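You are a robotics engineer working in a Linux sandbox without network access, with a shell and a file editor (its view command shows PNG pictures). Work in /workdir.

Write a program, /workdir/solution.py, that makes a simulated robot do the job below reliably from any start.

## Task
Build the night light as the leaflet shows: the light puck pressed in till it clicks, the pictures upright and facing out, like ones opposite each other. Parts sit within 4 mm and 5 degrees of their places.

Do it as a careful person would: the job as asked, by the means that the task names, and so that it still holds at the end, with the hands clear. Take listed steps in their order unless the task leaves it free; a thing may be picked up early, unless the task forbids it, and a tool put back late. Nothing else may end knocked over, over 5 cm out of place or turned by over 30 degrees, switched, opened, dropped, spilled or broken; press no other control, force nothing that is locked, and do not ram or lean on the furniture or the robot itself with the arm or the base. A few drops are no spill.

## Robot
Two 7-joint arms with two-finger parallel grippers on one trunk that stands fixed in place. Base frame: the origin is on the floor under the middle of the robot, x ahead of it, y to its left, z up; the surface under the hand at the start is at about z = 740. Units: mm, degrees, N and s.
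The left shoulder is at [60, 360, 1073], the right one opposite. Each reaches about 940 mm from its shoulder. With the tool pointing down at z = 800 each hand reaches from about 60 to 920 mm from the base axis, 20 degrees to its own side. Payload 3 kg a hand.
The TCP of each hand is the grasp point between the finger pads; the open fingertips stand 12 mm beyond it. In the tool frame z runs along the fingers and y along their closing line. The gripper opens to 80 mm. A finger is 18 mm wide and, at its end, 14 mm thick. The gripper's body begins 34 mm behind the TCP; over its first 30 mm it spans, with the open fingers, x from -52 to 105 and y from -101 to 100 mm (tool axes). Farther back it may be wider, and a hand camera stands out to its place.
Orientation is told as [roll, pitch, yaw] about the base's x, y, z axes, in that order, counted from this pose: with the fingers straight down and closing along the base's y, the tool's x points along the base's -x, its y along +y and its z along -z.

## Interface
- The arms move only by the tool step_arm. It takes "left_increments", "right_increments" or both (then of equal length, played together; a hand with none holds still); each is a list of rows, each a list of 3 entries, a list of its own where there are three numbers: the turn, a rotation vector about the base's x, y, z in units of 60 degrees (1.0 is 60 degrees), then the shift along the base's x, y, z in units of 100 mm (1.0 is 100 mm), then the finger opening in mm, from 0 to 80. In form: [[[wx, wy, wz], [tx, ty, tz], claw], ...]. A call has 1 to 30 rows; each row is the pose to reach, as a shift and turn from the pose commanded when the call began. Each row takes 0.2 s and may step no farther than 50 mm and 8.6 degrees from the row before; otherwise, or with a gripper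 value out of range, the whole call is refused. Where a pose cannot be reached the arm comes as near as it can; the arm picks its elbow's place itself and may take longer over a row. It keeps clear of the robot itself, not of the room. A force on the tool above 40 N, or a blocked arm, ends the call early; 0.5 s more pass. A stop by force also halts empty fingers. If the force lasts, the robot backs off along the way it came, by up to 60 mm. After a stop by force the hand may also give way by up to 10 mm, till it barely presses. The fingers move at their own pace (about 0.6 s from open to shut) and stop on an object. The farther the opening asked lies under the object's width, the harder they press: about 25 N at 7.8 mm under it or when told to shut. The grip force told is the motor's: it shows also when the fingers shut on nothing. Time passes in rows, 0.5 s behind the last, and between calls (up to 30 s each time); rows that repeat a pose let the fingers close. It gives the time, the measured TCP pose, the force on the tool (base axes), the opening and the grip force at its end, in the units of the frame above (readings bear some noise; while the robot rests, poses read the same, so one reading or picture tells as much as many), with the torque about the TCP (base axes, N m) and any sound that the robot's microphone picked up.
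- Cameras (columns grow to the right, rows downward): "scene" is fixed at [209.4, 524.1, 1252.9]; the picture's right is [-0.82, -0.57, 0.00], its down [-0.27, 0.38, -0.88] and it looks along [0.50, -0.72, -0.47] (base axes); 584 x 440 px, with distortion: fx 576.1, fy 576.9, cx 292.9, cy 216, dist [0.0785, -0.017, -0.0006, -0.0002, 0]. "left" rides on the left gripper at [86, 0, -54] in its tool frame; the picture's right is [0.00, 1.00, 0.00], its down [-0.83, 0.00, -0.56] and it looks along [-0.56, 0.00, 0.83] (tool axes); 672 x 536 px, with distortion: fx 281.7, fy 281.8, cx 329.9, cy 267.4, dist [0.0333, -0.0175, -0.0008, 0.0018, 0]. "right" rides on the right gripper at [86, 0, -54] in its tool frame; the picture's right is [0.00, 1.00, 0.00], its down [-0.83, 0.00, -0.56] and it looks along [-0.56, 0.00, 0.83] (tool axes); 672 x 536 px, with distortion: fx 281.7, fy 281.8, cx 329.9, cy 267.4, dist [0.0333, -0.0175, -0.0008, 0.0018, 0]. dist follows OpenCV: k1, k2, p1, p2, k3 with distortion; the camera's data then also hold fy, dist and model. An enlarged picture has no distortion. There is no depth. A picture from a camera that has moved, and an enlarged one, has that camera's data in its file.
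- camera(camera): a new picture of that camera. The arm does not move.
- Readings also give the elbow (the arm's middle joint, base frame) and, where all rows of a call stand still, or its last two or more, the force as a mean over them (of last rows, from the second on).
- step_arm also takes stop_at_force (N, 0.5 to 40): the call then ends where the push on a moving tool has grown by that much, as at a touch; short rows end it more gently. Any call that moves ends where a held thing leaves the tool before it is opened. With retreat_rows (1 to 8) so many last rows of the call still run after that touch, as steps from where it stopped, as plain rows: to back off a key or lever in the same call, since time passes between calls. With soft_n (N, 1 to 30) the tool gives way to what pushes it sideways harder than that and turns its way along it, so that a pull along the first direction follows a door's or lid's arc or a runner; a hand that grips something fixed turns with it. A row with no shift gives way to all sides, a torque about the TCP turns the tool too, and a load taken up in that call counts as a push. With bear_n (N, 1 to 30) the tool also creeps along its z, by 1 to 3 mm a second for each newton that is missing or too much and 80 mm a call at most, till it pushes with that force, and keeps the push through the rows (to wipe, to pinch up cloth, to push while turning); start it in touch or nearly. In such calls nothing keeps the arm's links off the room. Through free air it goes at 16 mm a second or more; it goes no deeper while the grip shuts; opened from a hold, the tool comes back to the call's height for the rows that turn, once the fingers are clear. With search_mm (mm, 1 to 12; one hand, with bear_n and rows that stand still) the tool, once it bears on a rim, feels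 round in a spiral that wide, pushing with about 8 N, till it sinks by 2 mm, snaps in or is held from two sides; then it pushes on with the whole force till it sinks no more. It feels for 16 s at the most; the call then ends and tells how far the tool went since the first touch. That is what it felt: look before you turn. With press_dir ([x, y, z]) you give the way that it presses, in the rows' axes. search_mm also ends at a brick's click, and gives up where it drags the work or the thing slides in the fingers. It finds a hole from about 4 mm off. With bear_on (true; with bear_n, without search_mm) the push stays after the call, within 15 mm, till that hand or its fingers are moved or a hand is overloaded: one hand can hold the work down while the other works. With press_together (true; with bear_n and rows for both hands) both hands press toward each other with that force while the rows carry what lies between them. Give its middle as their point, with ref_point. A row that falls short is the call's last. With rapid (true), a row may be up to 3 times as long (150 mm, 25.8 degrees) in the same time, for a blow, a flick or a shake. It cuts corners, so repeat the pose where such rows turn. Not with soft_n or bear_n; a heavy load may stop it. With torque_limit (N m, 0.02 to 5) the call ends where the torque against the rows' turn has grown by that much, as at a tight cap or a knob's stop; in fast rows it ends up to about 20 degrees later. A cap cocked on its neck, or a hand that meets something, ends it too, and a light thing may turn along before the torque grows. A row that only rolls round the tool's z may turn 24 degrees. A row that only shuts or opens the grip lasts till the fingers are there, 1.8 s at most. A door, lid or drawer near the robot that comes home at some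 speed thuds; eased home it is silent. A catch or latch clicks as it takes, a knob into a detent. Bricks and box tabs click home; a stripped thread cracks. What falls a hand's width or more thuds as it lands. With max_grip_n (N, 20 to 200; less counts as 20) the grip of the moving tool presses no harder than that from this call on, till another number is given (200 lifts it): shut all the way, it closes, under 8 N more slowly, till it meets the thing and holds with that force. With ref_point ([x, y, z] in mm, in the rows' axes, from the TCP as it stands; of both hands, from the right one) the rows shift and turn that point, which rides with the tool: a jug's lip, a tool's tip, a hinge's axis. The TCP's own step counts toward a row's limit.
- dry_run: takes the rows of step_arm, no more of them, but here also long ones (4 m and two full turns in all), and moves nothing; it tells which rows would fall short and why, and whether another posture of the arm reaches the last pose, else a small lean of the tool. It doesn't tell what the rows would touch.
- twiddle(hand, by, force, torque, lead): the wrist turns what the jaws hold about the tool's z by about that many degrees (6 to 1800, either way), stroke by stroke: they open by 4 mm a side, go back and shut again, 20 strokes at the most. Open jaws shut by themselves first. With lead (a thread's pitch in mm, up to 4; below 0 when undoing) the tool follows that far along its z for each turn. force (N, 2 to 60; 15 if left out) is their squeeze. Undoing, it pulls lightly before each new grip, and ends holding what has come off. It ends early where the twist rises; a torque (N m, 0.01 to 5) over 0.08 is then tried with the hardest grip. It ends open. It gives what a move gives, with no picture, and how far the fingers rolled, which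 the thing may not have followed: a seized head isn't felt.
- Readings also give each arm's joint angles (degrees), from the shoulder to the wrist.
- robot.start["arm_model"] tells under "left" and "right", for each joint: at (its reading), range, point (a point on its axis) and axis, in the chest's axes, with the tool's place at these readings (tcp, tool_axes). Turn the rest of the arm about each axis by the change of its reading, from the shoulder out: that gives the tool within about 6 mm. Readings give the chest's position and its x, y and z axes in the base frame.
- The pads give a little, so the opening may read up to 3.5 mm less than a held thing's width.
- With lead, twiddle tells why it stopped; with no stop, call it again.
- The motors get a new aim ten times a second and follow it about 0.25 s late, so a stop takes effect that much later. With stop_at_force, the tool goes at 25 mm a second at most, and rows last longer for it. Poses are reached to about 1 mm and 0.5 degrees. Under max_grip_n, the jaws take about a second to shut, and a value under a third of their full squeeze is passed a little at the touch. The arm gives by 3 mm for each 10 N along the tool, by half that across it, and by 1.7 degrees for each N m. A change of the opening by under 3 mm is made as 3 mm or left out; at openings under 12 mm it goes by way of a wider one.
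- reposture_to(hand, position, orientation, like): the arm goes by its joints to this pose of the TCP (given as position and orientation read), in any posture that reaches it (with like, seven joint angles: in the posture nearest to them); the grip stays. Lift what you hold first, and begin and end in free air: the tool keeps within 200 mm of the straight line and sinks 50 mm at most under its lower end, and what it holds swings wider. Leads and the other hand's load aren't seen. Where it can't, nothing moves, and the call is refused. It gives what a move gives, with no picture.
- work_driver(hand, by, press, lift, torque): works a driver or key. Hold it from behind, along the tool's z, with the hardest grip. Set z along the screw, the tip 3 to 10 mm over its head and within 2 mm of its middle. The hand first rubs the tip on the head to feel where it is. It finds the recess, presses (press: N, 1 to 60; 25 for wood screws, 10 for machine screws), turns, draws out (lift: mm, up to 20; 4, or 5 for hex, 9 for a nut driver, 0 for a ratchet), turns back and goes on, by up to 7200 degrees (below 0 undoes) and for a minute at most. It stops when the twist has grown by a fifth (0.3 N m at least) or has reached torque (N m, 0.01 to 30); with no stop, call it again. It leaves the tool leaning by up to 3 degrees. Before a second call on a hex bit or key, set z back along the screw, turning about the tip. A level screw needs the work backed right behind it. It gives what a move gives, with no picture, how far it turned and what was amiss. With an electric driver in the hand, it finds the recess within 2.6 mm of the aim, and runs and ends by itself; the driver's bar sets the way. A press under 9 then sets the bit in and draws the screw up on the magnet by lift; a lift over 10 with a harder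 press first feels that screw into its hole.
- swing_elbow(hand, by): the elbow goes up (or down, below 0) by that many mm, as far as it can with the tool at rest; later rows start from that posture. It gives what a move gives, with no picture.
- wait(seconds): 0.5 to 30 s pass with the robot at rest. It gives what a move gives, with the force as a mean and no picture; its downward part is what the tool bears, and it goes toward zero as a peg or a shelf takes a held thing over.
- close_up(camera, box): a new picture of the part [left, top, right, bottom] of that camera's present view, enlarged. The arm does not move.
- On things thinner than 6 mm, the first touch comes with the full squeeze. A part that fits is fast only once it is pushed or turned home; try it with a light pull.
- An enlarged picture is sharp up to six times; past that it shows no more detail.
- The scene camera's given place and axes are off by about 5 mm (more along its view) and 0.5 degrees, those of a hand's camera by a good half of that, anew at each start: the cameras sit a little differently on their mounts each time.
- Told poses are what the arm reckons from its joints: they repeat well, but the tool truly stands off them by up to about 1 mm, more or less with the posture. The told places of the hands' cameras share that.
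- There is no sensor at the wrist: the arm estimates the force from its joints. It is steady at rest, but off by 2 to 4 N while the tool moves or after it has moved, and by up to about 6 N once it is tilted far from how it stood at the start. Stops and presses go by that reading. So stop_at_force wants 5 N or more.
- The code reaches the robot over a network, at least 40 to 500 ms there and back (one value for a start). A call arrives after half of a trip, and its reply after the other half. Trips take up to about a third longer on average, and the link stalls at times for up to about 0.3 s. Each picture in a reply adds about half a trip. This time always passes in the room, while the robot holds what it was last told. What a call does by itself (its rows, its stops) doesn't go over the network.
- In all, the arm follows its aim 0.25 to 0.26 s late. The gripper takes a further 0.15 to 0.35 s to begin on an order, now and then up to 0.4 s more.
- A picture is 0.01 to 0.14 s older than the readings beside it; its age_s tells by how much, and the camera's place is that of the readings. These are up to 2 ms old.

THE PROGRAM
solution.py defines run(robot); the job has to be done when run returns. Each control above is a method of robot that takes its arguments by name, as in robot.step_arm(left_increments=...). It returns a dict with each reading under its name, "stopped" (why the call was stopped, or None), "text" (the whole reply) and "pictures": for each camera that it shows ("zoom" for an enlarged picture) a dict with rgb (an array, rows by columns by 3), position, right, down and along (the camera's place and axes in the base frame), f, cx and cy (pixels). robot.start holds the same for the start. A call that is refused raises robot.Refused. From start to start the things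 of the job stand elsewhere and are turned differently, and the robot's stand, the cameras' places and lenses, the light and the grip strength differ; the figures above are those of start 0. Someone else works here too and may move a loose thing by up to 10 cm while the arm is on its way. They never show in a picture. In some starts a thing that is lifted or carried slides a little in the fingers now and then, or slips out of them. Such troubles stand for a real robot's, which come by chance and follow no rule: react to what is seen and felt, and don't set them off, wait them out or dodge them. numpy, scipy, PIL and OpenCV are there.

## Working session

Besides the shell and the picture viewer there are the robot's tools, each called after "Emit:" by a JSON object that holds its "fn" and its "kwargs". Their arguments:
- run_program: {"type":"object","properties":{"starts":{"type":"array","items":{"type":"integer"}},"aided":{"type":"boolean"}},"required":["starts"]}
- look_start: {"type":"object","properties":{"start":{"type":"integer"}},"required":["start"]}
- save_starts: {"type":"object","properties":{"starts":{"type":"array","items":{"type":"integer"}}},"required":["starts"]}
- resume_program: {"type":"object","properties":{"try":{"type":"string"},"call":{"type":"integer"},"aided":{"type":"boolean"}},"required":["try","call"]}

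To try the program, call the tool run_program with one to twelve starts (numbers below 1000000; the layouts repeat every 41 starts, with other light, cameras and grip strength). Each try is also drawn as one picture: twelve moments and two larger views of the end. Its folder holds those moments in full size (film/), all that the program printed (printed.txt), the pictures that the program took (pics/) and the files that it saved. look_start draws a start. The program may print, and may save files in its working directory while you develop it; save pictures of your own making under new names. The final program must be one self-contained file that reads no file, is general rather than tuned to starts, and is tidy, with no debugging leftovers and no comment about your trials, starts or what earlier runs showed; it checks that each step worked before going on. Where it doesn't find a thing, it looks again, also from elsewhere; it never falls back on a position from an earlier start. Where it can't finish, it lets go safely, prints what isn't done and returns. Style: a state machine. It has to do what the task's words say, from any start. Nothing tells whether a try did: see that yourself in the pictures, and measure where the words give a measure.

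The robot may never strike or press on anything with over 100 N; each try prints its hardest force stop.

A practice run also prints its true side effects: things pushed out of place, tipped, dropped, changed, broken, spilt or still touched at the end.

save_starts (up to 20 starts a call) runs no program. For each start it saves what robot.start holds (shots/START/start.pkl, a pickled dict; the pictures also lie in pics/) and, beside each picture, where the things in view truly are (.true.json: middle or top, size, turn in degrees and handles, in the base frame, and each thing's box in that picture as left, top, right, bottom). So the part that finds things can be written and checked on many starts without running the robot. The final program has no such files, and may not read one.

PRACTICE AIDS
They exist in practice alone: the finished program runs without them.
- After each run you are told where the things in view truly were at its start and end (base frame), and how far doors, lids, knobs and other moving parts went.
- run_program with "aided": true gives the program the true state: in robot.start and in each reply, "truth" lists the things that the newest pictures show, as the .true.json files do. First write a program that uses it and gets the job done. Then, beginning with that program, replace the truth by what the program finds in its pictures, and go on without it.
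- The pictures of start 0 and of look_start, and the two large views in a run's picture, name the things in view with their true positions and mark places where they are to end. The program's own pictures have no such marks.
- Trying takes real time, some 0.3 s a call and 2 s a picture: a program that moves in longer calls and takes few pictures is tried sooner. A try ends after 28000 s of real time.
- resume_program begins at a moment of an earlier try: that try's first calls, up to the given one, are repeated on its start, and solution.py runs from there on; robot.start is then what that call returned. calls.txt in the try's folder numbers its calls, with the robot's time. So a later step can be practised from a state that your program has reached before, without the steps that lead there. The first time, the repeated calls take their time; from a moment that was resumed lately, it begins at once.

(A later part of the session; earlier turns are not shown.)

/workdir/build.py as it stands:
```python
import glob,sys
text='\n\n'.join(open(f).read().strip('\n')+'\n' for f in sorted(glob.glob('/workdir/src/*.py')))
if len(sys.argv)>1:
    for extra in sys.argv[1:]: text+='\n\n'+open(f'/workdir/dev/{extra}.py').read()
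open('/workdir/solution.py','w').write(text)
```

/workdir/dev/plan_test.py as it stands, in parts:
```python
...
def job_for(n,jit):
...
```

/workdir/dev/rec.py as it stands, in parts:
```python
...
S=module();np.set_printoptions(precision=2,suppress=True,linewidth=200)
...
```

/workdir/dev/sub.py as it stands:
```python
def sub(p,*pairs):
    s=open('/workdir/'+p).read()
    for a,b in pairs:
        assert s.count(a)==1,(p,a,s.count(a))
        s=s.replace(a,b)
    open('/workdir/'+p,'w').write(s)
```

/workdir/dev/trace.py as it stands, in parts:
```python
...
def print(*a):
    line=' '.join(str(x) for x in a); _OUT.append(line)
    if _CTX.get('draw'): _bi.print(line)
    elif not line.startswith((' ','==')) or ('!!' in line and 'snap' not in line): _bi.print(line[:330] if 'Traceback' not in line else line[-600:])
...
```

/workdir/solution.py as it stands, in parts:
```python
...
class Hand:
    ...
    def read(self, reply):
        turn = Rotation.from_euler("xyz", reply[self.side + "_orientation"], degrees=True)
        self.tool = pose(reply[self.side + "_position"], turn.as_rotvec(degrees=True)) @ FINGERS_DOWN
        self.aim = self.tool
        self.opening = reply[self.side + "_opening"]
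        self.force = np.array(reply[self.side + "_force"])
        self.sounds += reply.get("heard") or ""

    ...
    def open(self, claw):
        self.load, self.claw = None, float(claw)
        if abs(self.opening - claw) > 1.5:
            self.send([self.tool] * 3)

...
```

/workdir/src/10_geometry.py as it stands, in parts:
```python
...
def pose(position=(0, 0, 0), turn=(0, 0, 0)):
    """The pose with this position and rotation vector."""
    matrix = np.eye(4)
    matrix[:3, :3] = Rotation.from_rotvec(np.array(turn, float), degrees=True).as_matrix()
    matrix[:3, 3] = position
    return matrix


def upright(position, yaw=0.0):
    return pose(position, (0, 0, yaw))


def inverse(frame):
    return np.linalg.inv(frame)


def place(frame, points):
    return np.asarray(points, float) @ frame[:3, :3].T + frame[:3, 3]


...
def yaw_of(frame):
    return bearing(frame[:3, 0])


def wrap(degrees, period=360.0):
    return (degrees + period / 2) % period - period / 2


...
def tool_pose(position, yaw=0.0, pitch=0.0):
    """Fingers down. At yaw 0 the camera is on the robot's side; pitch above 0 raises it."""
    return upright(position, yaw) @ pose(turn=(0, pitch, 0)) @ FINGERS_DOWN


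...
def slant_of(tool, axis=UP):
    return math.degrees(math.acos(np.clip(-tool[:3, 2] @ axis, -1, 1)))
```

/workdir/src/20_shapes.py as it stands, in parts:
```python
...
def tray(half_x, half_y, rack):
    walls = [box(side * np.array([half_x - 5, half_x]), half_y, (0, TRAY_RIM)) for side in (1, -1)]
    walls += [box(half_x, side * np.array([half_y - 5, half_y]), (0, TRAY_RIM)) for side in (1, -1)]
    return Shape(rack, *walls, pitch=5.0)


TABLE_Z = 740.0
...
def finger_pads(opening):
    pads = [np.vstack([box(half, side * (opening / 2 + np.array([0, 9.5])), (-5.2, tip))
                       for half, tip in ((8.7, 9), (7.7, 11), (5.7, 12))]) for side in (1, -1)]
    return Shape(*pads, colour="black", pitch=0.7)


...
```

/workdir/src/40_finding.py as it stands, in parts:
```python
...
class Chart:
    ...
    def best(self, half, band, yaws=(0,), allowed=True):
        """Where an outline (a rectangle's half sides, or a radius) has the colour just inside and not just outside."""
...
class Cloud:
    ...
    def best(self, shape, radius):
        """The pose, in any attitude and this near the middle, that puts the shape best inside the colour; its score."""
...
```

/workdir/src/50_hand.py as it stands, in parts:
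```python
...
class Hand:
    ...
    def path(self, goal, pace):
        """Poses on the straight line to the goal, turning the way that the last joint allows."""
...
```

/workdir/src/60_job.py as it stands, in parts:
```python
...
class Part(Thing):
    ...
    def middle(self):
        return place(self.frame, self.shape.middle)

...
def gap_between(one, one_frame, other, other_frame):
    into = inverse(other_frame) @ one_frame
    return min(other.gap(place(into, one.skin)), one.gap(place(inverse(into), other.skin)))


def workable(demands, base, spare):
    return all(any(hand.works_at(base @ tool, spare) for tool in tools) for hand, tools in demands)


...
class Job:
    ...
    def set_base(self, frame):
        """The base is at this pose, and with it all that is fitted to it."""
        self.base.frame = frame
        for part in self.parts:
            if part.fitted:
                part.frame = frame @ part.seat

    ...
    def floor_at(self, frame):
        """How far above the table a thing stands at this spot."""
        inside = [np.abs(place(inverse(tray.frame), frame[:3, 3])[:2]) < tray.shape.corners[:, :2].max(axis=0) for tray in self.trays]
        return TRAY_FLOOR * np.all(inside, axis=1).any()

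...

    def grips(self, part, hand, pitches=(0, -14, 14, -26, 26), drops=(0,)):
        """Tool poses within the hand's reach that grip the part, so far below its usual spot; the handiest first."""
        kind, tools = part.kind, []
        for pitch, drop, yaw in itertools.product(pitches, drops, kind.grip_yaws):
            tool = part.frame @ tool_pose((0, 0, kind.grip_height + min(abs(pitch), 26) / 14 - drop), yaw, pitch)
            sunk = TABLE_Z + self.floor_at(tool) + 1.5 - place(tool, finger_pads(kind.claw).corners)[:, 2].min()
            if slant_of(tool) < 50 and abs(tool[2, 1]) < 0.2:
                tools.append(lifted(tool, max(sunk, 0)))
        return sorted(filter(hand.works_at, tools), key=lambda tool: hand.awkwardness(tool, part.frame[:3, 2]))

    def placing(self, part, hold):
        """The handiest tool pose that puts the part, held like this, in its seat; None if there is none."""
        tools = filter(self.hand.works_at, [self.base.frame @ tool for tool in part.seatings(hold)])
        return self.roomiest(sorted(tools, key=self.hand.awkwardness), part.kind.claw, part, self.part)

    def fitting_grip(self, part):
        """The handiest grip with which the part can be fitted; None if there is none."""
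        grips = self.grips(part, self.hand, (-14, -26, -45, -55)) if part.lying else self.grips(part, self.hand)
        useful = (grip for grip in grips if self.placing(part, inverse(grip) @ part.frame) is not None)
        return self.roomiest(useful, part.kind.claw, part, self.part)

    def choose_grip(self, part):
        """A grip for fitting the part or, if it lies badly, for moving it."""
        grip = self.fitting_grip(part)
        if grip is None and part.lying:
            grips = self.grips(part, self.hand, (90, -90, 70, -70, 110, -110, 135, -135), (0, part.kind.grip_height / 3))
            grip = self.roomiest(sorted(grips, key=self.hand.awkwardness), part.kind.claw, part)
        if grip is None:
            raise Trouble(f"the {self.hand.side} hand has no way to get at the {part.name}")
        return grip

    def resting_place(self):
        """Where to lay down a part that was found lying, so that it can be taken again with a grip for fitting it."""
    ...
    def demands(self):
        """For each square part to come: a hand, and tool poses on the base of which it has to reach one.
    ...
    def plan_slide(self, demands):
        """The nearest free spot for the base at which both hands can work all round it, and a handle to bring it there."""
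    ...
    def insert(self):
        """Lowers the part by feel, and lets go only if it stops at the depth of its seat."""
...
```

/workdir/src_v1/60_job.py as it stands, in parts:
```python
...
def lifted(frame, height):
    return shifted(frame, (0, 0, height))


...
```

```bash
cd /workdir && cat src/30_vision.py src/40_finding.py
```

```text
# ---------------------------------------------------------------------------
# Pictures and the fitting of shapes to them
# ---------------------------------------------------------------------------

def ramp(values, low, high):
    return np.clip((values - low) / (high - low), 0, 1)


def likeness(colour, rgb):
    """From 0 to 1: how much white-balanced pixels (1 is the table's brightness) have this colour."""
    red, green, blue = np.moveaxis(rgb + 0.03, -1, 0)
    r, b, light = np.log(red / green), np.log(blue / green), rgb.mean(axis=-1)
    if colour == "brown":
        return ramp(r, 0.06, 0.13) * ramp(r + 0.7 * b, 0.0, 0.06) * ramp(b, 0.04, 0.0) * ramp(light, 0.1, 0.2)
    if colour == "beige":
        return ramp(-b, 0.03, 0.07) * ramp(r + 0.7 * b, 0.07, 0.02) * ramp(r, -0.03, 0.0) * ramp(b, -0.8, -0.6)
    if colour == "yellow":
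        return ramp(-b, 0.45, 0.7) * ramp(r, -0.05, 0.02) * ramp(r + 0.45 * b, 0.1, 0.0)
    if colour == "white":
        return ramp(b, -0.11, -0.05) * ramp(light, 0.5, 0.8)
    if colour == "green":
        return ramp(-r, 0.06, 0.16) * ramp(-b, 0.02, 0.1)
    if colour == "pink":
        return ramp(r, 0.06, 0.14) * ramp(b, 0.0, 0.05)
    if colour == "blue":
        return ramp(-r, 0.06, 0.16) * ramp(b, 0.02, 0.08)
    if colour == "glare":
        return likeness("white", rgb) * ramp(r, -0.2, -0.1) * ramp(light, 1.2, 1.45)
    if colour == "pastel":
        return np.maximum(likeness("pink", rgb), likeness("blue", rgb))
    if colour == "grey":
        return ramp(np.hypot(r, b), 0.22, 0.14)
    if colour == "black":
        return ramp(light, 0.62, 0.42) * ramp(np.abs(r), 0.35, 0.25)
    return np.ones(rgb.shape[:-1])


class View:
    """A picture with its camera's pose. Screens are (shape, frame, margin) of what may hide other things."""

    def __init__(self, picture, frame, white=1.0, hands=()):
        self.rgb = picture["rgb"].astype(np.float32) / np.float32(white)
        self.frame = frame
        self.focal = np.array([picture["f"], picture.get("fy", picture["f"])])
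        self.centre = np.array([picture["cx"], picture["cy"]])
        self.distortion = np.array(picture.get("dist", np.zeros(5)), float)
        self.hands = list(hands)

    def project(self, points):
        local = place(inverse(self.frame), points)
        flat = local[..., :2] / np.maximum(local[..., 2:], 1.0)
        k1, k2, p1, p2, k3 = self.distortion
        x, y = flat[..., 0], flat[..., 1]
        rr = np.minimum(x * x + y * y, 2.6)
        radial = 1 + rr * (k1 + rr * (k2 + rr * k3))
        bent = np.stack([x * radial + 2 * p1 * x * y + p2 * (rr + 2 * x * x),
                         y * radial + 2 * p2 * x * y + p1 * (rr + 2 * y * y)], axis=-1)
        return bent * self.focal + self.centre

    def contains(self, pixels, border=3):
        size = np.array(self.rgb.shape[1::-1])
        return ((pixels > border) & (pixels < size - 1 - border)).all(axis=-1)

    def sample(self, pixels):
        pixels = pixels.astype(np.float32)
        return cv2.remap(self.rgb, pixels[..., 0], pixels[..., 1], cv2.INTER_LINEAR, borderMode=cv2.BORDER_REPLICATE)

    def sees(self, points, screens=()):
        seen = self.contains(self.project(points))
        for shape, frame, margin in (*self.hands, *screens):
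            into = inverse(frame)
            seen[seen] = ~shape.hides(place(into, self.frame[:3, 3]), place(into, points[seen]), margin)
        return seen

    def covered(self, screens):
        """The pixels on and just round which these things show."""
        mask = np.zeros(self.rgb.shape[:2], np.uint8)
        for shape, frame, _ in screens:
            for solid in shape.solids:
                cv2.fillConvexPoly(mask, cv2.convexHull(self.project(place(frame, solid)).astype(np.int32)), 1)
        return ndimage.maximum_filter(mask, 7) > 0


class Edges:
    """The edges of a shape that one view shows, and how strongly the picture changes across each."""

    def __init__(self, view, shape, frame, reach, screens=()):
        eye = view.frame[:3, 3]
        to_eye = place(inverse(frame), eye) - shape.points
        first, second = (shape.first * to_eye).sum(axis=1) > 0, (shape.second * to_eye).sum(axis=1) > 0
        keep = np.flatnonzero((first != second) | (first & second & shape.sharp))
        keep = keep[view.sees(place(frame, shape.points[keep]), [(shape, frame, -0.05), *screens])]
        self.index = keep
        self.count = len(keep)
        if not self.count:
            return
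        self.outline = (first != second)[keep]
        self.points = place(frame, shape.points[keep])
        pixels = view.project(self.points)
        slope = np.stack([view.project(self.points + 0.1 * axis) - pixels for axis in np.eye(3)], axis=-1) / 0.1
        along = np.einsum("nij,nj->ni", slope, shape.along[keep] @ frame[:3, :3].T)
        self.scale = float(np.median(view.focal[0] / ((self.points - eye) @ view.frame[:3, 2])))
        self.weight = np.minimum(np.linalg.norm(along, axis=1) / self.scale, 1.0)
        along = unit(along)
        across = along[:, ::-1] * (1, -1)
        outward = np.einsum("nij,nj->ni", slope, (shape.first + shape.second)[keep] @ frame[:3, :3].T)
        across *= np.where((across * outward).sum(axis=1) < 0, -1, 1)[:, None]
        self.gradient = np.einsum("ni,nij->nj", across, slope)

        self.steps = np.arange(-int(reach * self.scale) - 5, int(reach * self.scale) + 6)
        line = pixels[:, None] + self.steps[:, None] * across[:, None]
        colours = np.mean([view.sample(line + k * along[:, None]) for k in (-2, -1, 0, 1, 2)], axis=0)
        self.change = np.linalg.norm(ndimage.gaussian_filter1d(colours, 1.0, axis=1, order=1), axis=2)
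        self.response = np.tanh(self.change / (0.012 + 0.04 * colours.mean(axis=2))) ** 2
        if shape.colour:
            like = np.pad(likeness(shape.colour, colours), ((0, 0), (3, 3)), mode="edge")
            leaving = like[:, :-6] * (1 - like[:, 6:])
            self.response *= np.where(self.outline[:, None], 0.4 + 0.6 * leaving, 0.5)
        self.pixels, self.across = pixels, across

    def motion(self, frame):
        """Pixels that each edge moves across itself per mm and per degree, along and about the frame's axes."""
        turning = np.radians(np.cross(self.points - frame[:3, 3], self.gradient))
        return np.hstack([self.gradient @ frame[:3, :3], turning @ frame[:3, :3]])

    def votes(self, offsets, blur):
        response = ndimage.gaussian_filter1d(self.response, max(blur * self.scale, 0.5), axis=1)
        columns = np.clip(np.rint(offsets).astype(int) - self.steps[0], 0, len(self.steps) - 1)
        return self.weight @ np.take_along_axis(response, columns, axis=1)

    def nearest(self, spread):
        """For each edge the offset, in pixels, of the likeliest edge of the picture, and its strength."""
        change = self.change
        peak = (change[:, 1:-1] >= change[:, :-2]) & (change[:, 1:-1] > change[:, 2:])
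        closeness = np.exp(-0.5 * (self.steps[1:-1] / max(spread * self.scale, 1.2)) ** 2)
        merit = peak * self.response[:, 1:-1] * change[:, 1:-1] ** 0.3 * closeness
        rows, best = np.arange(self.count), merit.argmax(axis=1) + 1
        before, top, after = (change[rows, best + k] for k in (-1, 0, 1))
        offset = self.steps[best] + 0.5 * (before - after) / np.minimum(before - 2 * top + after, -1e-9)
        return offset, self.response[rows, best] * (merit.max(axis=1) > 1e-3)


def edges_in(views, shape, frame, reach, screens):
    found = [Edges(view, shape, frame, reach, screens) for view in views]
    return [edges for edges in found if edges.count > 8]


def search(views, shape, frame, spans, pivot=np.eye(4), screens=(), steps=17):
    """The best pose on a grid; spans are its half widths along and about the axes of the pivot, set in the shape."""
    spans = np.array(spans, float)
    axes = frame @ pivot
    grid = np.array(list(itertools.product(*[np.linspace(-s, s, steps) if s else [0.0] for s in spans])))
    radius = np.linalg.norm(shape.corners - pivot[:3, 3], axis=1).max()
    reach = np.linalg.norm(spans[:3]) + radius * math.radians(np.linalg.norm(spans[3:]))
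    total = np.zeros(len(grid))
    for edges in edges_in(views, shape, frame, reach, screens):
        total += edges.votes(edges.motion(axes) @ grid.T, spans[:3].max() / steps)
    best = grid[total.argmax()] if total.any() else np.zeros(6)
    return axes @ pose(best[:3], best[3:]) @ inverse(pivot)


def refine(views, shape, frame, doubt, pivot=np.eye(4), screens=(), spreads=(1.0, 0.6, 0.4, 0.3)):
    """Least squares on the edges. The doubt tells how far the pose may be off, along and about the pivot's axes.

    Returns the pose and its support: the share of its edges that the pictures confirm.
    """
    stiffness = 1 / np.maximum(doubt, 1e-4) ** 2
    moved, support = np.zeros(6), 0.0
    for spread in spreads:
        axes = frame @ pivot
        found = edges_in(views, shape, frame, 3 * spread, screens)
        if not found:
            return frame, 0.0
        rows = np.vstack([edges.motion(axes) for edges in found])
        offsets, strengths = np.hstack([edges.nearest(spread) for edges in found])
        lengths = np.concatenate([edges.weight for edges in found])
        slack = np.concatenate([np.full(edges.count, max(0.8 * spread * edges.scale, 0.8)) for edges in found])
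        step = np.zeros(6)
        for _ in range(8):
            misfit = (offsets - rows @ step) / slack
            trust = np.minimum(2 * strengths, 1) * lengths / (1 + misfit ** 2) ** 2 / slack ** 2
            step = np.linalg.solve(rows.T * trust @ rows + np.diag(stiffness), rows.T * trust @ offsets - stiffness * moved)
        moved += step
        frame = axes @ pose(step[:3], step[3:]) @ inverse(pivot)
        votes = lengths * np.where(np.concatenate([edges.outline for edges in found]), 1, 0.4)
        support = float(np.average((strengths > 0.12) & (np.abs(misfit) < 2), weights=votes))
    return frame, support


def fit(views, shape, frame, spans, doubt, pivot=np.eye(4), screens=()):
    return refine(views, shape, search(views, shape, frame, spans, pivot, screens), doubt, pivot, screens)


def clearly_best(fits):
    """The first of these (pose, support) pairs, unless the pictures clearly prefer another."""
    best = max(fits, key=lambda found: found[1])
    return best if best[1] > fits[0][1] + 0.04 else fits[0]
# ---------------------------------------------------------------------------
# Finding things on a chart: the table seen from straight above
# ---------------------------------------------------------------------------

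def table_white(picture):
    """The colour of the grey table, which fills most of a picture taken from above."""
    rgb = picture["rgb"][60:330:3, ::3].reshape(-1, 3) + 1.0
    tints = np.log(rgb[:, [0, 2]] / rgb[:, 1:2])
    usable = (rgb.mean(axis=1) > 50) & (rgb.max(axis=1) < 230)
    tint = np.array([0.0, -0.06])
    for width in (0.15, 0.08, 0.05, 0.04):
        gaps = np.where(usable, np.linalg.norm(tints - tint, axis=1), 9.0)
        chosen = gaps <= max(width, np.percentile(gaps, 2))
        tint = np.median(tints[chosen], axis=0)
    return np.median(rgb[chosen, 1]) * np.exp([tint[0], 0.0, tint[1]])


class Chart:
    """How much the views show of one colour on a level plane: from -1 to 1, and 0 where it is unseen."""

    STEP = 2.5
    X, Y = np.meshgrid(np.arange(300, 1100, STEP), np.arange(-700, 600, STEP), indexing="ij")

    def __init__(self, views, height, colour):
        points = np.stack([self.X, self.Y, np.full(self.X.shape, TABLE_Z + height)], axis=-1)
        total, weights = np.zeros(self.X.shape), np.full(self.X.shape, 1e-6)
        for view in views:
            steepness = unit(view.frame[:3, 3] - points)[..., 2]
            weight = view.sees(points.reshape(-1, 3)).reshape(self.X.shape) * steepness ** 8
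            rgb = cv2.GaussianBlur(view.sample(view.project(points)), (3, 3), 0.6)
            total += weight * (2 * likeness(colour, rgb) - 1)
            weights += weight
        self.values = (total / weights).astype(np.float32)

    def best(self, half, band, yaws=(0,), allowed=True):
        """Where an outline (a rectangle's half sides, or a radius) has the colour just inside and not just outside."""
        size = int((np.linalg.norm(half) + band) / self.STEP) + 1
        x, y = np.mgrid[-size:size + 1, -size:size + 1] * self.STEP
        found = []
        for yaw in yaws:
            local = place(upright((0, 0, 0), -yaw), np.stack([x, y, 0 * x], axis=-1))[..., :2]
            out = (np.abs(local) - half).max(axis=-1) if np.ndim(half) else np.hypot(x, y) - half
            inside, outside = (out < 0) & (out > -band), (out > 0) & (out < band)
            kernel = 0.5 * (inside / inside.sum() - outside / outside.sum())
            scores = np.where(allowed, cv2.filter2D(self.values, -1, kernel, borderType=cv2.BORDER_CONSTANT), -1)
            cell = scores.argmax()
            found.append((float(scores.flat[cell]), self.X.flat[cell], self.Y.flat[cell], yaw))
        score, x, y, yaw = max(found)
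        return upright((x, y, TABLE_Z), yaw), score

    @classmethod
    def within(cls, frame, half_x, half_y):
        local = place(inverse(frame), np.stack([cls.X, cls.Y, 0 * cls.X], axis=-1))
        return (np.abs(local[..., 0]) < half_x) & (np.abs(local[..., 1]) < half_y)


def evidence(view, colour, twins, others):
    """For each pixel: 1 where it shows the colour, -2 where it plainly shows what lies under things, 0 where unsure.

    Twins (of that colour) and others are the screens of the known parts.
    """
    rgb = cv2.GaussianBlur(view.rgb, (0, 0), 0.8)
    slope = ndimage.gaussian_gradient_magnitude(np.log(rgb.mean(axis=2) + 0.1), 0.8)
    rough = ramp(ndimage.maximum_filter(slope, 5), 0.012, 0.03)
    like = likeness(colour, rgb)
    if colour == "pastel":
        like = np.maximum(like, likeness("glare", rgb))
    if colour == "black":
        like = rough * np.maximum(like, 0.85 * likeness("grey", rgb) * ramp(rgb.mean(axis=2), 1.5, 1.2))
    ground = np.max([likeness(each, rgb) for each in ("green", "brown", "beige")] + [likeness("grey", rgb) * (1 - rough)], axis=0)
    return (like - 2 * ground * (1 - like) * ~view.covered(others)) * ~view.covered(twins)


class Cloud:
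    """How much the views agree that one colour fills each cell of a block above the table: from -1 to 1."""

    STEP, HALF, HEIGHT = 3.0, 210.0, 135.0

    def __init__(self, views, middle, colour, twins, others):
        self.corner = np.array([middle[0] - self.HALF, middle[1] - self.HALF, TABLE_Z])
        size = (np.array([2 * self.HALF, 2 * self.HALF, self.HEIGHT]) / self.STEP).astype(int)
        points = self.corner + self.STEP * np.indices(size).reshape(3, -1).T
        total = np.zeros(len(points))
        for view in views:
            total += view.sees(points) * ndimage.map_coordinates(evidence(view, colour, twins, others), view.project(points).T[::-1], order=1)
        self.values = ndimage.gaussian_filter(np.maximum(total / len(views), -1).reshape(size), 0.5)

    def best(self, shape, radius):
        """The pose, in any attitude and this near the middle, that puts the shape best inside the colour; its score."""
        dice = np.random.default_rng(0)
        body = dice.permutation(shape.skin - shape.middle)[:80]
        body -= np.clip(body / 4, -2, 2)
        near = np.hypot(*(self.STEP * np.indices(self.values.shape)[:2] - self.HALF)) < radius
        cells = np.unravel_index(np.argsort(-self.values * near, axis=None)[:2000], self.values.shape)
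        middles = self.corner + self.STEP * dice.choice(np.column_stack(cells), 12000)
        turns = Rotation.from_quat(dice.normal(size=(len(middles), 4)))
        for spread in np.geomspace(10, 0.5, 16):
            points = np.einsum("nij,kj->nki", turns.as_matrix(), body) + middles[:, None]
            scores = ndimage.map_coordinates(self.values, ((points - self.corner) / self.STEP).T, order=1, cval=-1).mean(axis=0)
            best = np.argsort(-scores)[:200]
            frame = pose(middles[best[0]], turns[best[0]].as_rotvec(degrees=True)) @ pose(-shape.middle)
            shakes = spread * dice.normal(size=(2, 15 * len(best), 3)) * np.repeat(np.arange(15) > 0, len(best))[:, None]
            middles = middles[np.tile(best, 15)] + shakes[0] / 2
            turns = Rotation.from_rotvec(shakes[1], degrees=True) * turns[np.tile(best, 15)]
        return frame, float(scores.max())
```

```bash
cd /workdir && cat dev/sub.py && cat dev/plan_test.py | head -70 && cat dev/judge.py | head -50
```

```text
def sub(p,*pairs):
    s=open('/workdir/'+p).read()
    for a,b in pairs:
        assert s.count(a)==1,(p,a,s.count(a))
        s=s.replace(a,b)
    open('/workdir/'+p,'w').write(s)
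"""plan_test.py N: planning on the true layouts of the saved starts, jittered."""
import sys,json,pickle,glob,time,types,numpy as np
sys.path.insert(0,'/workdir/dev')
from rec import S
rng=np.random.default_rng(int(sys.argv[2]) if len(sys.argv)>2 else 0)
import functools
@functools.lru_cache(None)
def layout(n):
    th={}
    for f in glob.glob(f'/workdir/shots/{n}/pics/*.true.json'):
        for x in json.load(open(f))['things']: th.setdefault(x['name'],x)
    for d in sorted(glob.glob(f'/workdir/runs/01*_start{n}/log.pkl'))[-1:]:
        for _,_,r in pickle.load(open(d,'rb'))[1][:6]:
            for x in r.get('truth') or []: th.setdefault(x['name'],x)
    return th
def job_for(n,jit):
    st=pickle.load(open(f'/workdir/shots/{n}/start.pkl','rb')); th=layout(n)
    job=S.Job(types.SimpleNamespace(start=st,Refused=Exception)); job.table_edge=400
    J=lambda: S.upright((*rng.uniform(-jit,jit,2),0),rng.uniform(-jit,jit)/2)
    U=lambda x,z,dy=0: S.upright((*x['centre'][:2],z),x['yaw']+dy)
    tb,tg=U(th['beige lamp tray'],740,90),U(th['green lamp tray'],740,90)
    job.trays[0].frame,job.trays[1].frame=tb@J(),tg@J()
    b=U(th['lamp base'],740)@J()
    job.set_base(S.upright(b[:3,3],S.wrap(S.yaw_of(b),90) if not jit else rng.uniform(-45,45)))
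    for p in job.parts:
        old=tb if p.tray is job.trays[0] else tg
        if p.slot is not None: p.frame=p.tray.frame@p.slot
        else:
            x=th.get({'puck':'light puck','diffuser':'yellow diffuser','roof':'lamp roof'}[p.name])
            if x is None: return None
            p.frame=p.tray.frame@S.inverse(old)@U(x,744)
    if min(S.gap_between(S.BASE,job.base.frame,t.shape,t.frame) for t in job.trays)<5: return None
    return job
if __name__=='__main__':
  bad=0;tot=0
  for rep in range(int(sys.argv[1])):
    for n in range(20):
        job=job_for(n,20 if rep else 0)
        if job is None: continue
        t=time.process_time(); msg=''; tot+=1
        try:
            dem=job.demands()
            if not S.workable(dem,job.base.frame,8):
                job.hand=min(job.hands.values(),key=lambda each: np.linalg.norm(each.shoulder-job.base.frame[:3,3]))
                spot,pinch,w=job.plan_slide(dem); msg=f'slide {(spot-job.base.frame)[:2,3]} {S.angle(spot,job.base.frame):.0f}'; job.set_base(spot)
            dt=time.process_time()-t
            for p in job.parts:
                job.hand=job.hands[p.kind.side]; job.part=p
                if p.kind is S.PANEL_KIND and rng.random()<.5: p.frame=p.frame@S.HALF_TURN
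                g=job.choose_grip(p)
                if S.slant_of(g)>1: msg+=f' {p.name}:{S.slant_of(g):.0f}'
                assert job.placing(p,S.inverse(g)@p.frame) is not None
                p.fitted=True; job.set_base(job.base.frame)
            if not rep or dt>8 or 'post' in msg or 'panel' in msg or 'roof' in msg: print(n,'ok',msg,f'{dt:.1f}s')
        except S.Trouble as e:
            bad+=1; print(rep,n,'FAIL',e,'base',job.base.frame[:2,3],round(S.yaw_of(job.base.frame)),[ (t.frame[:2,3].round().tolist(),round(S.yaw_of(t.frame))) for t in job.trays],[p.name for p in job.parts if not p.fitted][:1],f'{time.process_time()-t:.0f}s')
  print(bad,'of',tot)
"""judge.py RUN...: from the recorded truth: odd places of things, and whether the lamp was built."""
import sys,pickle,numpy as np,re,os
for d in sys.argv[1:]:
    if not os.path.exists(d+'/log.pkl'): print('##',d,'no log'); continue
    st,log=pickle.load(open(d+'/log.pkl','rb'))
    home=[x for x in st.get('truth') or []]; said=set(); out=[]; base=None; hands={}; last={}
    for i,(n,k,r) in enumerate(log):
        for s in('left','right'):
            if s+'_position' in r: hands[s]=np.array(r[s+'_position'])
        tr=[x for x in r.get('truth') or [] if 'tilt' in x]
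        for x in tr:
            if x['name']=='lamp base': base=x
        for x in tr:
            c=np.array(x['centre'])
            if any(y['name']==x['name'] and np.linalg.norm(c-y['centre'])<3 for y in home): continue
            if i<6 and sum(y['name']==x['name'] for y in home)<{'lamp post':4,'whale panel':2,'jellyfish panel':2}.get(x['name'],1): home.append(x); continue
            if any(np.linalg.norm(t-c)<62 for t in hands.values()) and (x.get('tilt',0)<6): continue
            if x is not base and base and np.linalg.norm(c[:2]-base['centre'][:2])<66 and x.get('tilt',0)<4: continue
            key=(x['name'],*np.round(c/12),x.get('tilt',0)//6)
            if key not in said:
                said.add(key); out.append(f"[{i+1}] {x['name']} {c.astype(int).tolist()} yaw {x['yaw']:.0f} tilt {x.get('tilt',0)}")
        if tr: last=tr
    heard=[f"{i+1}:{r['heard']}" for i,(n,k,r) in enumerate(log) if r.get('heard')]
    verdict='?'
    if last and base:
        a=np.radians(base['yaw']);R=np.array([[np.cos(a),np.sin(a)],[-np.sin(a),np.cos(a)]]);bad=[];pan=[]
        for x in last:
            p=R@(np.array(x['centre'][:2])-base['centre'][:2]);z=x['foot_top_z'][0];nm=x['name'];dy=(x['yaw']-base['yaw']+45)%90-45
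            if 'tray' in nm or x is base: continue
            q,zz,y={'light puck':(p,754,0),'yellow diffuser':(p,772,0),'lamp roof':(p,838,dy),'lamp post':(abs(p)-44,747,dy)}.get(nm,(np.sort(abs(p))-(0,44),760,dy))
            if np.linalg.norm(q)>2.5 or abs(z-zz)>(0.5 if 'puck' in nm else 1.5) or abs(y)>3 or x.get('tilt',0)>2: bad.append((nm,q.round(1).tolist(),z,round(y),x.get('tilt',0)))
            if 'panel' in nm:
                pan.append((nm,p)); o=np.degrees(np.arctan2(x['centre'][1]-base['centre'][1],x['centre'][0]-base['centre'][0]))
                if abs((x['yaw']-o-90+180)%360-180)>10: bad.append((nm,'faces in'))
        for nm in('whale panel','jellyfish panel'):
            if np.linalg.norm(sum(p for n,p in pan if n==nm))>6: bad.append((nm,'not opposite'))
        verdict=('OK' if not bad else f'BAD {bad}')+f' ({len(last)} seen)'
    states=re.findall(r'^== (\w+)',open(d+'/trace.txt').read(),re.M)
    extra={s:states.count(s) for s in sorted(set(states)) if states.count(s)>({'next_part':12,'make_room':2}.get(s,11 if s in('locate','grasp','carry','align','insert','check') else 1 if s in('survey','press','finish','inspect') else 0))}
    print('##',d[5:],verdict,heard[:6],'calls',len(log),'t',log[-1][2].get('clock'),extra or '')
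    for o in out[:7]: print('     ',o)
```

```bash
cd /workdir && cat > /tmp/e1.py <<'EOF'
import sys; sys.path.insert(0,'/workdir/dev')
from sub import sub
sub('src/60_job.py',
('''    def grips(self, part, hand, pitches=(0, -14, 14, -26, 26), drops=(0,)):
        """Tool poses within the hand's reach that grip the part, so far below its usual spot; the handiest first."""
        kind, tools = part.kind, []
        for pitch, drop, yaw in itertools.product(pitches, drops, kind.grip_yaws):
            tool = part.frame @ tool_pose((0, 0, kind.grip_height + min(abs(pitch), 26) / 14 - drop), yaw, pitch)
            sunk = TABLE_Z + self.floor_at(tool) + 1.5 - place(tool, finger_pads(kind.claw).corners)[:, 2].min()
            if slant_of(tool) < 50 and abs(tool[2, 1]) < 0.2:
                tools.append(lifted(tool, max(sunk, 0)))
''','''    def grips(self, part, hand, pitches=(0, -14, 14, -26, 26), drops=(0,), rises=(0,)):
        """Tool poses within the hand's reach that grip the part; the handiest first.

        Drops move the grip toward the part's foot, rises away from the table.
        """
        kind, tools = part.kind, []
        for pitch, rise, drop, yaw in itertools.product(pitches, rises, drops, kind.grip_yaws):
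            tool = part.frame @ tool_pose((0, 0, kind.grip_height + min(abs(pitch), 26) / 14 - drop), yaw, pitch)
            sunk = TABLE_Z + self.floor_at(tool) + 3 - place(tool, finger_pads(kind.claw).corners)[:, 2].min()
            if slant_of(tool) < 50 and abs(tool[2, 1]) < 0.2:
                tools.append(lifted(tool, max(sunk, rise)))
'''),
('''(90, -90, 70, -70, 110, -110, 135, -135), (0, part.kind.grip_height / 3))''',
'''(90, -90, 70, -70, 110, -110, 135, -135),
                               part.kind.grip_height * np.array([0.3, 0, 0.6]), (0, 6, 11))'''))
EOF
python3 /tmp/e1.py && sed -n 1,30p dev/rec.py && cat dev/dropset.py | head -40; ls runs | tail -20
```

```text
"""Loads a try's recorded pictures as Views, with the calibration worked out again."""
import sys,pickle,glob,cv2,numpy as np,types
def module():
    text='\n\n'.join(open(f).read() for f in sorted(glob.glob(__import__('os').environ.get('SRC','/workdir/src')+'/*.py')))
    m=types.ModuleType('sol');sys.modules['sol']=m;exec(compile(text,'sol','exec'),m.__dict__);return m
S=module();np.set_printoptions(precision=2,suppress=True,linewidth=200)
class Rec:
    def __init__(s,run):
        s.start,s.log=pickle.load(open(run+'/log.pkl','rb'));s.Refused=Exception;s.run=run
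        files=sorted((f for f in glob.glob(run+'/pics/*.png') if '/000_' not in f),key=lambda f:int(f.split('/')[-1].split('_')[0]))
        s.files={}
        for i,(n,k,r) in enumerate(s.log):
            for p in r['pictures']: s.files[i+1]=files.pop(0)
        for k,p in s.start['pictures'].items(): p['rgb']=cv2.imread(f'{run}/pics/000_{k}.png')[...,::-1].copy()
        s.job=S.Job(s)
        for side,h in s.job.hands.items():
            s.n=next(i+1 for i,(n,k,r) in enumerate(s.log) if n=='camera' and k['camera']==side); s.sync(s.n); h.calibrate()
    def sync(s,n):
        for h in s.job.hands.values():
            r=next((r for _,_,r in s.log[:n][::-1] if h.side+'_position' in r),s.start); h.read(r)
    def camera(s,**kw):
        r=s.log[s.n-1][2]; return {'pictures':{k:dict(p,rgb=cv2.imread(s.files[s.n])[...,::-1].copy()) for k,p in r['pictures'].items()}}
    def view(s,n):
        s.n=n;s.sync(n);h=s.job.hands[s.log[n-1][1]['camera']];pic=list(s.camera()['pictures'].values())[0]
        return S.View(pic,h.tool@h.mount,h.white,[(S.gripper_shape(round(h.opening)),h.tool,0.4)]+[(*x,3.0) for x in s.job.other(h).shapes()])
    def truth(s,n,name): return [x for x in s.log[n-1][2]['truth'] if name in x['name']]
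    def fits(s,state,shape):
        import re;st=''
        for l in open(s.run+'/trace.txt'):
            if l.startswith('=='): st=l[3:]
import pickle,glob,sys,functools
sys.path.insert(0,'/workdir/dev')
from rec import *
@functools.lru_cache(None)
def rec(run): return Rec(run)
def cases(pattern='016'):
    for f in sorted(glob.glob(f'/workdir/runs/{pattern}_*/drops.pkl')):
        D=pickle.load(open(f,'rb'))
        for k,d in enumerate(D):
            d['run']=f[:-10]; d['id']=f"{f[:-10].split('start')[1]}.{k}"; d['earlier']=D[:k]
            yield d
021_start209
021_start210
021_start211
021_start212
021_start213
021_start214
021_start215
021_start216
021_start217
021_start218
021_start219
021_start220
022_start246
022_start247
022_start248
022_start249
023_start246
023_start247
023_start248
023_start249
```

```bash
cd /workdir && cat > dev/lie_test.py <<'EOF'
"""lie_test.py KIND N: can a part that lies anyhow near its slot be gripped?"""
import sys,time,collections,numpy as np
kind,N=sys.argv[1],int(sys.argv[2]); sys.argv=sys.argv[:1]
sys.path.insert(0,'/workdir/dev')
import plan_test as P
from plan_test import S
S.Hand.gets_to=lambda self,tool:True
rng=np.random.default_rng(1)
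def height(job,pts):
    h=np.full(len(pts),740.0)
    for t in (*job.trays,job.base):
        q=S.place(S.inverse(t.frame),pts)
        if t is not job.base:
            m=t.shape.corners.max(axis=0); h=np.where((abs(q[:,0])<m[0])&(abs(q[:,1])<m[1]),np.maximum(h,744),h)
        for s in t.shape.solids:
            lo,hi=s.min(axis=0),s.max(axis=0)
            h=np.where(((q[:,:2]>lo[:2])&(q[:,:2]<hi[:2])).all(axis=1),np.maximum(h,740+hi[2]),h)
    return h
res=collections.Counter()
for k in range(N):
    n=k%20; job=P.job_for(n,0)
    if job is None: continue
    dem=job.demands()
    if not S.workable(dem,job.base.frame,8):
        job.hand=min(job.hands.values(),key=lambda each: np.linalg.norm(each.shoulder-job.base.frame[:3,3]))
        job.set_base(job.plan_slide(dem)[0])
    i={'post':2+rng.integers(4),'diffuser':1}[kind]; p=job.parts[i]
    for q in job.parts[:i]: q.fitted=True
    job.set_base(job.base.frame); job.hand=job.left; job.part=p; p.sought=True; home=p.frame[:3,3].copy()
    while True:
        c=home+np.append(rng.normal(0,45,2),0); yaw=rng.uniform(0,360); best=None
        for pitch in range(50,131,2):
            f=S.upright(c,yaw)@S.pose(turn=(0,pitch,0))@S.pose(-p.shape.middle)
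            pts=S.place(f,p.shape.points[::3]); f=S.lifted(f,(height(job,pts)-pts[:,2]).max())
            z=S.place(f,p.shape.middle)[2]
            if best is None or z<best[0]: best=(z,f,pitch)
        p.frame=best[1]
        if all(S.gap_between(p.shape,p.frame,q.shape,q.frame)>0 for q in job.parts if q is not p): break
    t=time.process_time()
    try:
        g=job.choose_grip(p); direct=job.fitting_grip(p) is not None; out='direct'
        if not direct:
            job.origin,job.hold=p.frame,S.inverse(g)@p.frame
            out='direct2' if job.placing(p,job.hold) is not None else 'relay' if job.resting_place() is not job.origin else 'NO REST'
    except S.Trouble as e: out='NO GRIP'
    res[out]+=1
    if out.isupper(): print(n,i,out,'at',S.place(S.inverse(p.tray.frame),p.middle).round(),p.middle.round(),'pitch',best[2],'yaw',round(S.wrap(yaw-S.yaw_of(p.tray.frame))),f'{time.process_time()-t:.0f}s')
print(res)
EOF
(timeout 550 python3 dev/lie_test.py post 60 > /tmp/lp.txt 2>&1 &  timeout 550 python3 dev/lie_test.py diffuser 40 > /tmp/ld.txt 2>&1; wait); cat /tmp/lp.txt /tmp/ld.txt | cut -c1-170
```

```text
5 3 NO GRIP at [ 22. -39.  12.] [678. 191. 752.] pitch 90 yaw -81 1s
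11 2 NO GRIP at [  52. -109.    8.] [783.  71. 748.] pitch 90 yaw -177 0s
14 4 NO GRIP at [28. 59. 24.] [652. 242. 764.] pitch 82 yaw -46 0s
3 2 NO GRIP at [  70. -106.    8.] [709. 175. 748.] pitch 90 yaw -4 1s
8 2 NO GRIP at [ -1. -39.  12.] [740. 142. 752.] pitch 90 yaw 112 0s
13 2 NO GRIP at [  3. -28.  12.] [634. 102. 752.] pitch 90 yaw 106 0s
14 4 NO GRIP at [17.  0. 12.] [634. 185. 752.] pitch 90 yaw 89 1s
16 2 NO GRIP at [ 95. -77.  20.] [776. 103. 760.] pitch 90 yaw 111 0s
10 2 NO REST at [ 90. -78.  20.] [791.  53. 760.] pitch 90 yaw 52 1s
15 5 NO GRIP at [23. 15. 12.] [654. 195. 752.] pitch 90 yaw 94 1s
Counter({'relay': 38, 'NO GRIP': 9, 'direct2': 6, 'direct': 6, 'NO REST': 1})
0 1 NO GRIP at [  6. -35.  19.] [630. 155. 759.] pitch 104 yaw 128 0s
2 1 NO REST at [-42. -82.  23.] [603. 143. 763.] pitch 122 yaw 90 4s
4 1 NO REST at [-174. -157.   15.] [547.  87. 755.] pitch 104 yaw -162 3s
5 1 NO REST at [-35. -38.  19.] [621. 201. 759.] pitch 104 yaw -2 5s
6 1 NO REST at [ -63. -114.   15.] [568. 166. 755.] pitch 104 yaw 22 6s
8 1 NO GRIP at [ -6. -68.  19.] [736. 113. 759.] pitch 98 yaw -66 0s
9 1 NO GRIP at [ 26. -27.  19.] [747.  94. 759.] pitch 104 yaw 67 1s
10 1 NO REST at [-52. -37.  19.] [652. 104. 759.] pitch 104 yaw -48 4s
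12 1 NO GRIP at [  4. -22.  19.] [630.  52. 759.] pitch 104 yaw -108 1s
13 1 NO REST at [-108.  -23.   24.] [523. 107. 764.] pitch 104 yaw 77 3s
14 1 NO REST at [ 14. -82.  23.] [623. 103. 763.] pitch 130 yaw 60 1s
15 1 NO GRIP at [ 15. -10.  19.] [646. 170. 759.] pitch 104 yaw -118 1s
16 1 NO REST at [-134.  -27.   15.] [547. 153. 755.] pitch 104 yaw -122 5s
17 1 NO GRIP at [-22. -12.  19.] [609. 218. 759.] pitch 104 yaw 76 1s
18 1 NO GRIP at [ 22. -32.  19.] [622.  58. 759.] pitch 104 yaw 72 1s
19 1 NO GRIP at [-37. -21.  19.] [596.  46. 759.] pitch 104 yaw -118 1s
0 1 NO GRIP at [ 20. -62.  19.] [641. 126. 759.] pitch 104 yaw 103 0s
3 1 NO GRIP at [-51.  28.  19.] [581. 302. 759.] pitch 104 yaw 89 1s
6 1 NO REST at [-87. -10.  23.] [544. 270. 763.] pitch 126 yaw -58 1s
7 1 NO REST at [-52. -83.  24.] [629.  97. 764.] pitch 118 yaw 161 3s
9 1 NO REST at [-53. -62.  19.] [669.  57. 759.] pitch 104 yaw -154 4s
10 1 NO GRIP at [-46. -64.  19.] [657.  77. 759.] pitch 102 yaw -83 1s
12 1 NO REST at [-56. -77.  20.] [577.  -9. 760.] pitch 116 yaw 70 3s
13 1 NO REST at [-60. -34.  19.] [571.  96. 759.] pitch 104 yaw -77 5s
14 1 NO REST at [-40.   6.  19.] [579. 196. 759.] pitch 104 yaw 60 5s
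18 1 NO GRIP at [ -7. -38.  19.] [592.  59. 759.] pitch 104 yaw 85 1s
Counter({'NO REST': 14, 'NO GRIP': 12, 'relay': 11, 'direct': 2, 'direct2': 1})
```

```bash
cd /workdir && python3 build.py trace slip && python3 -c "import ast;ast.parse(open('solution.py').read())"
```

```text
(no output)
```

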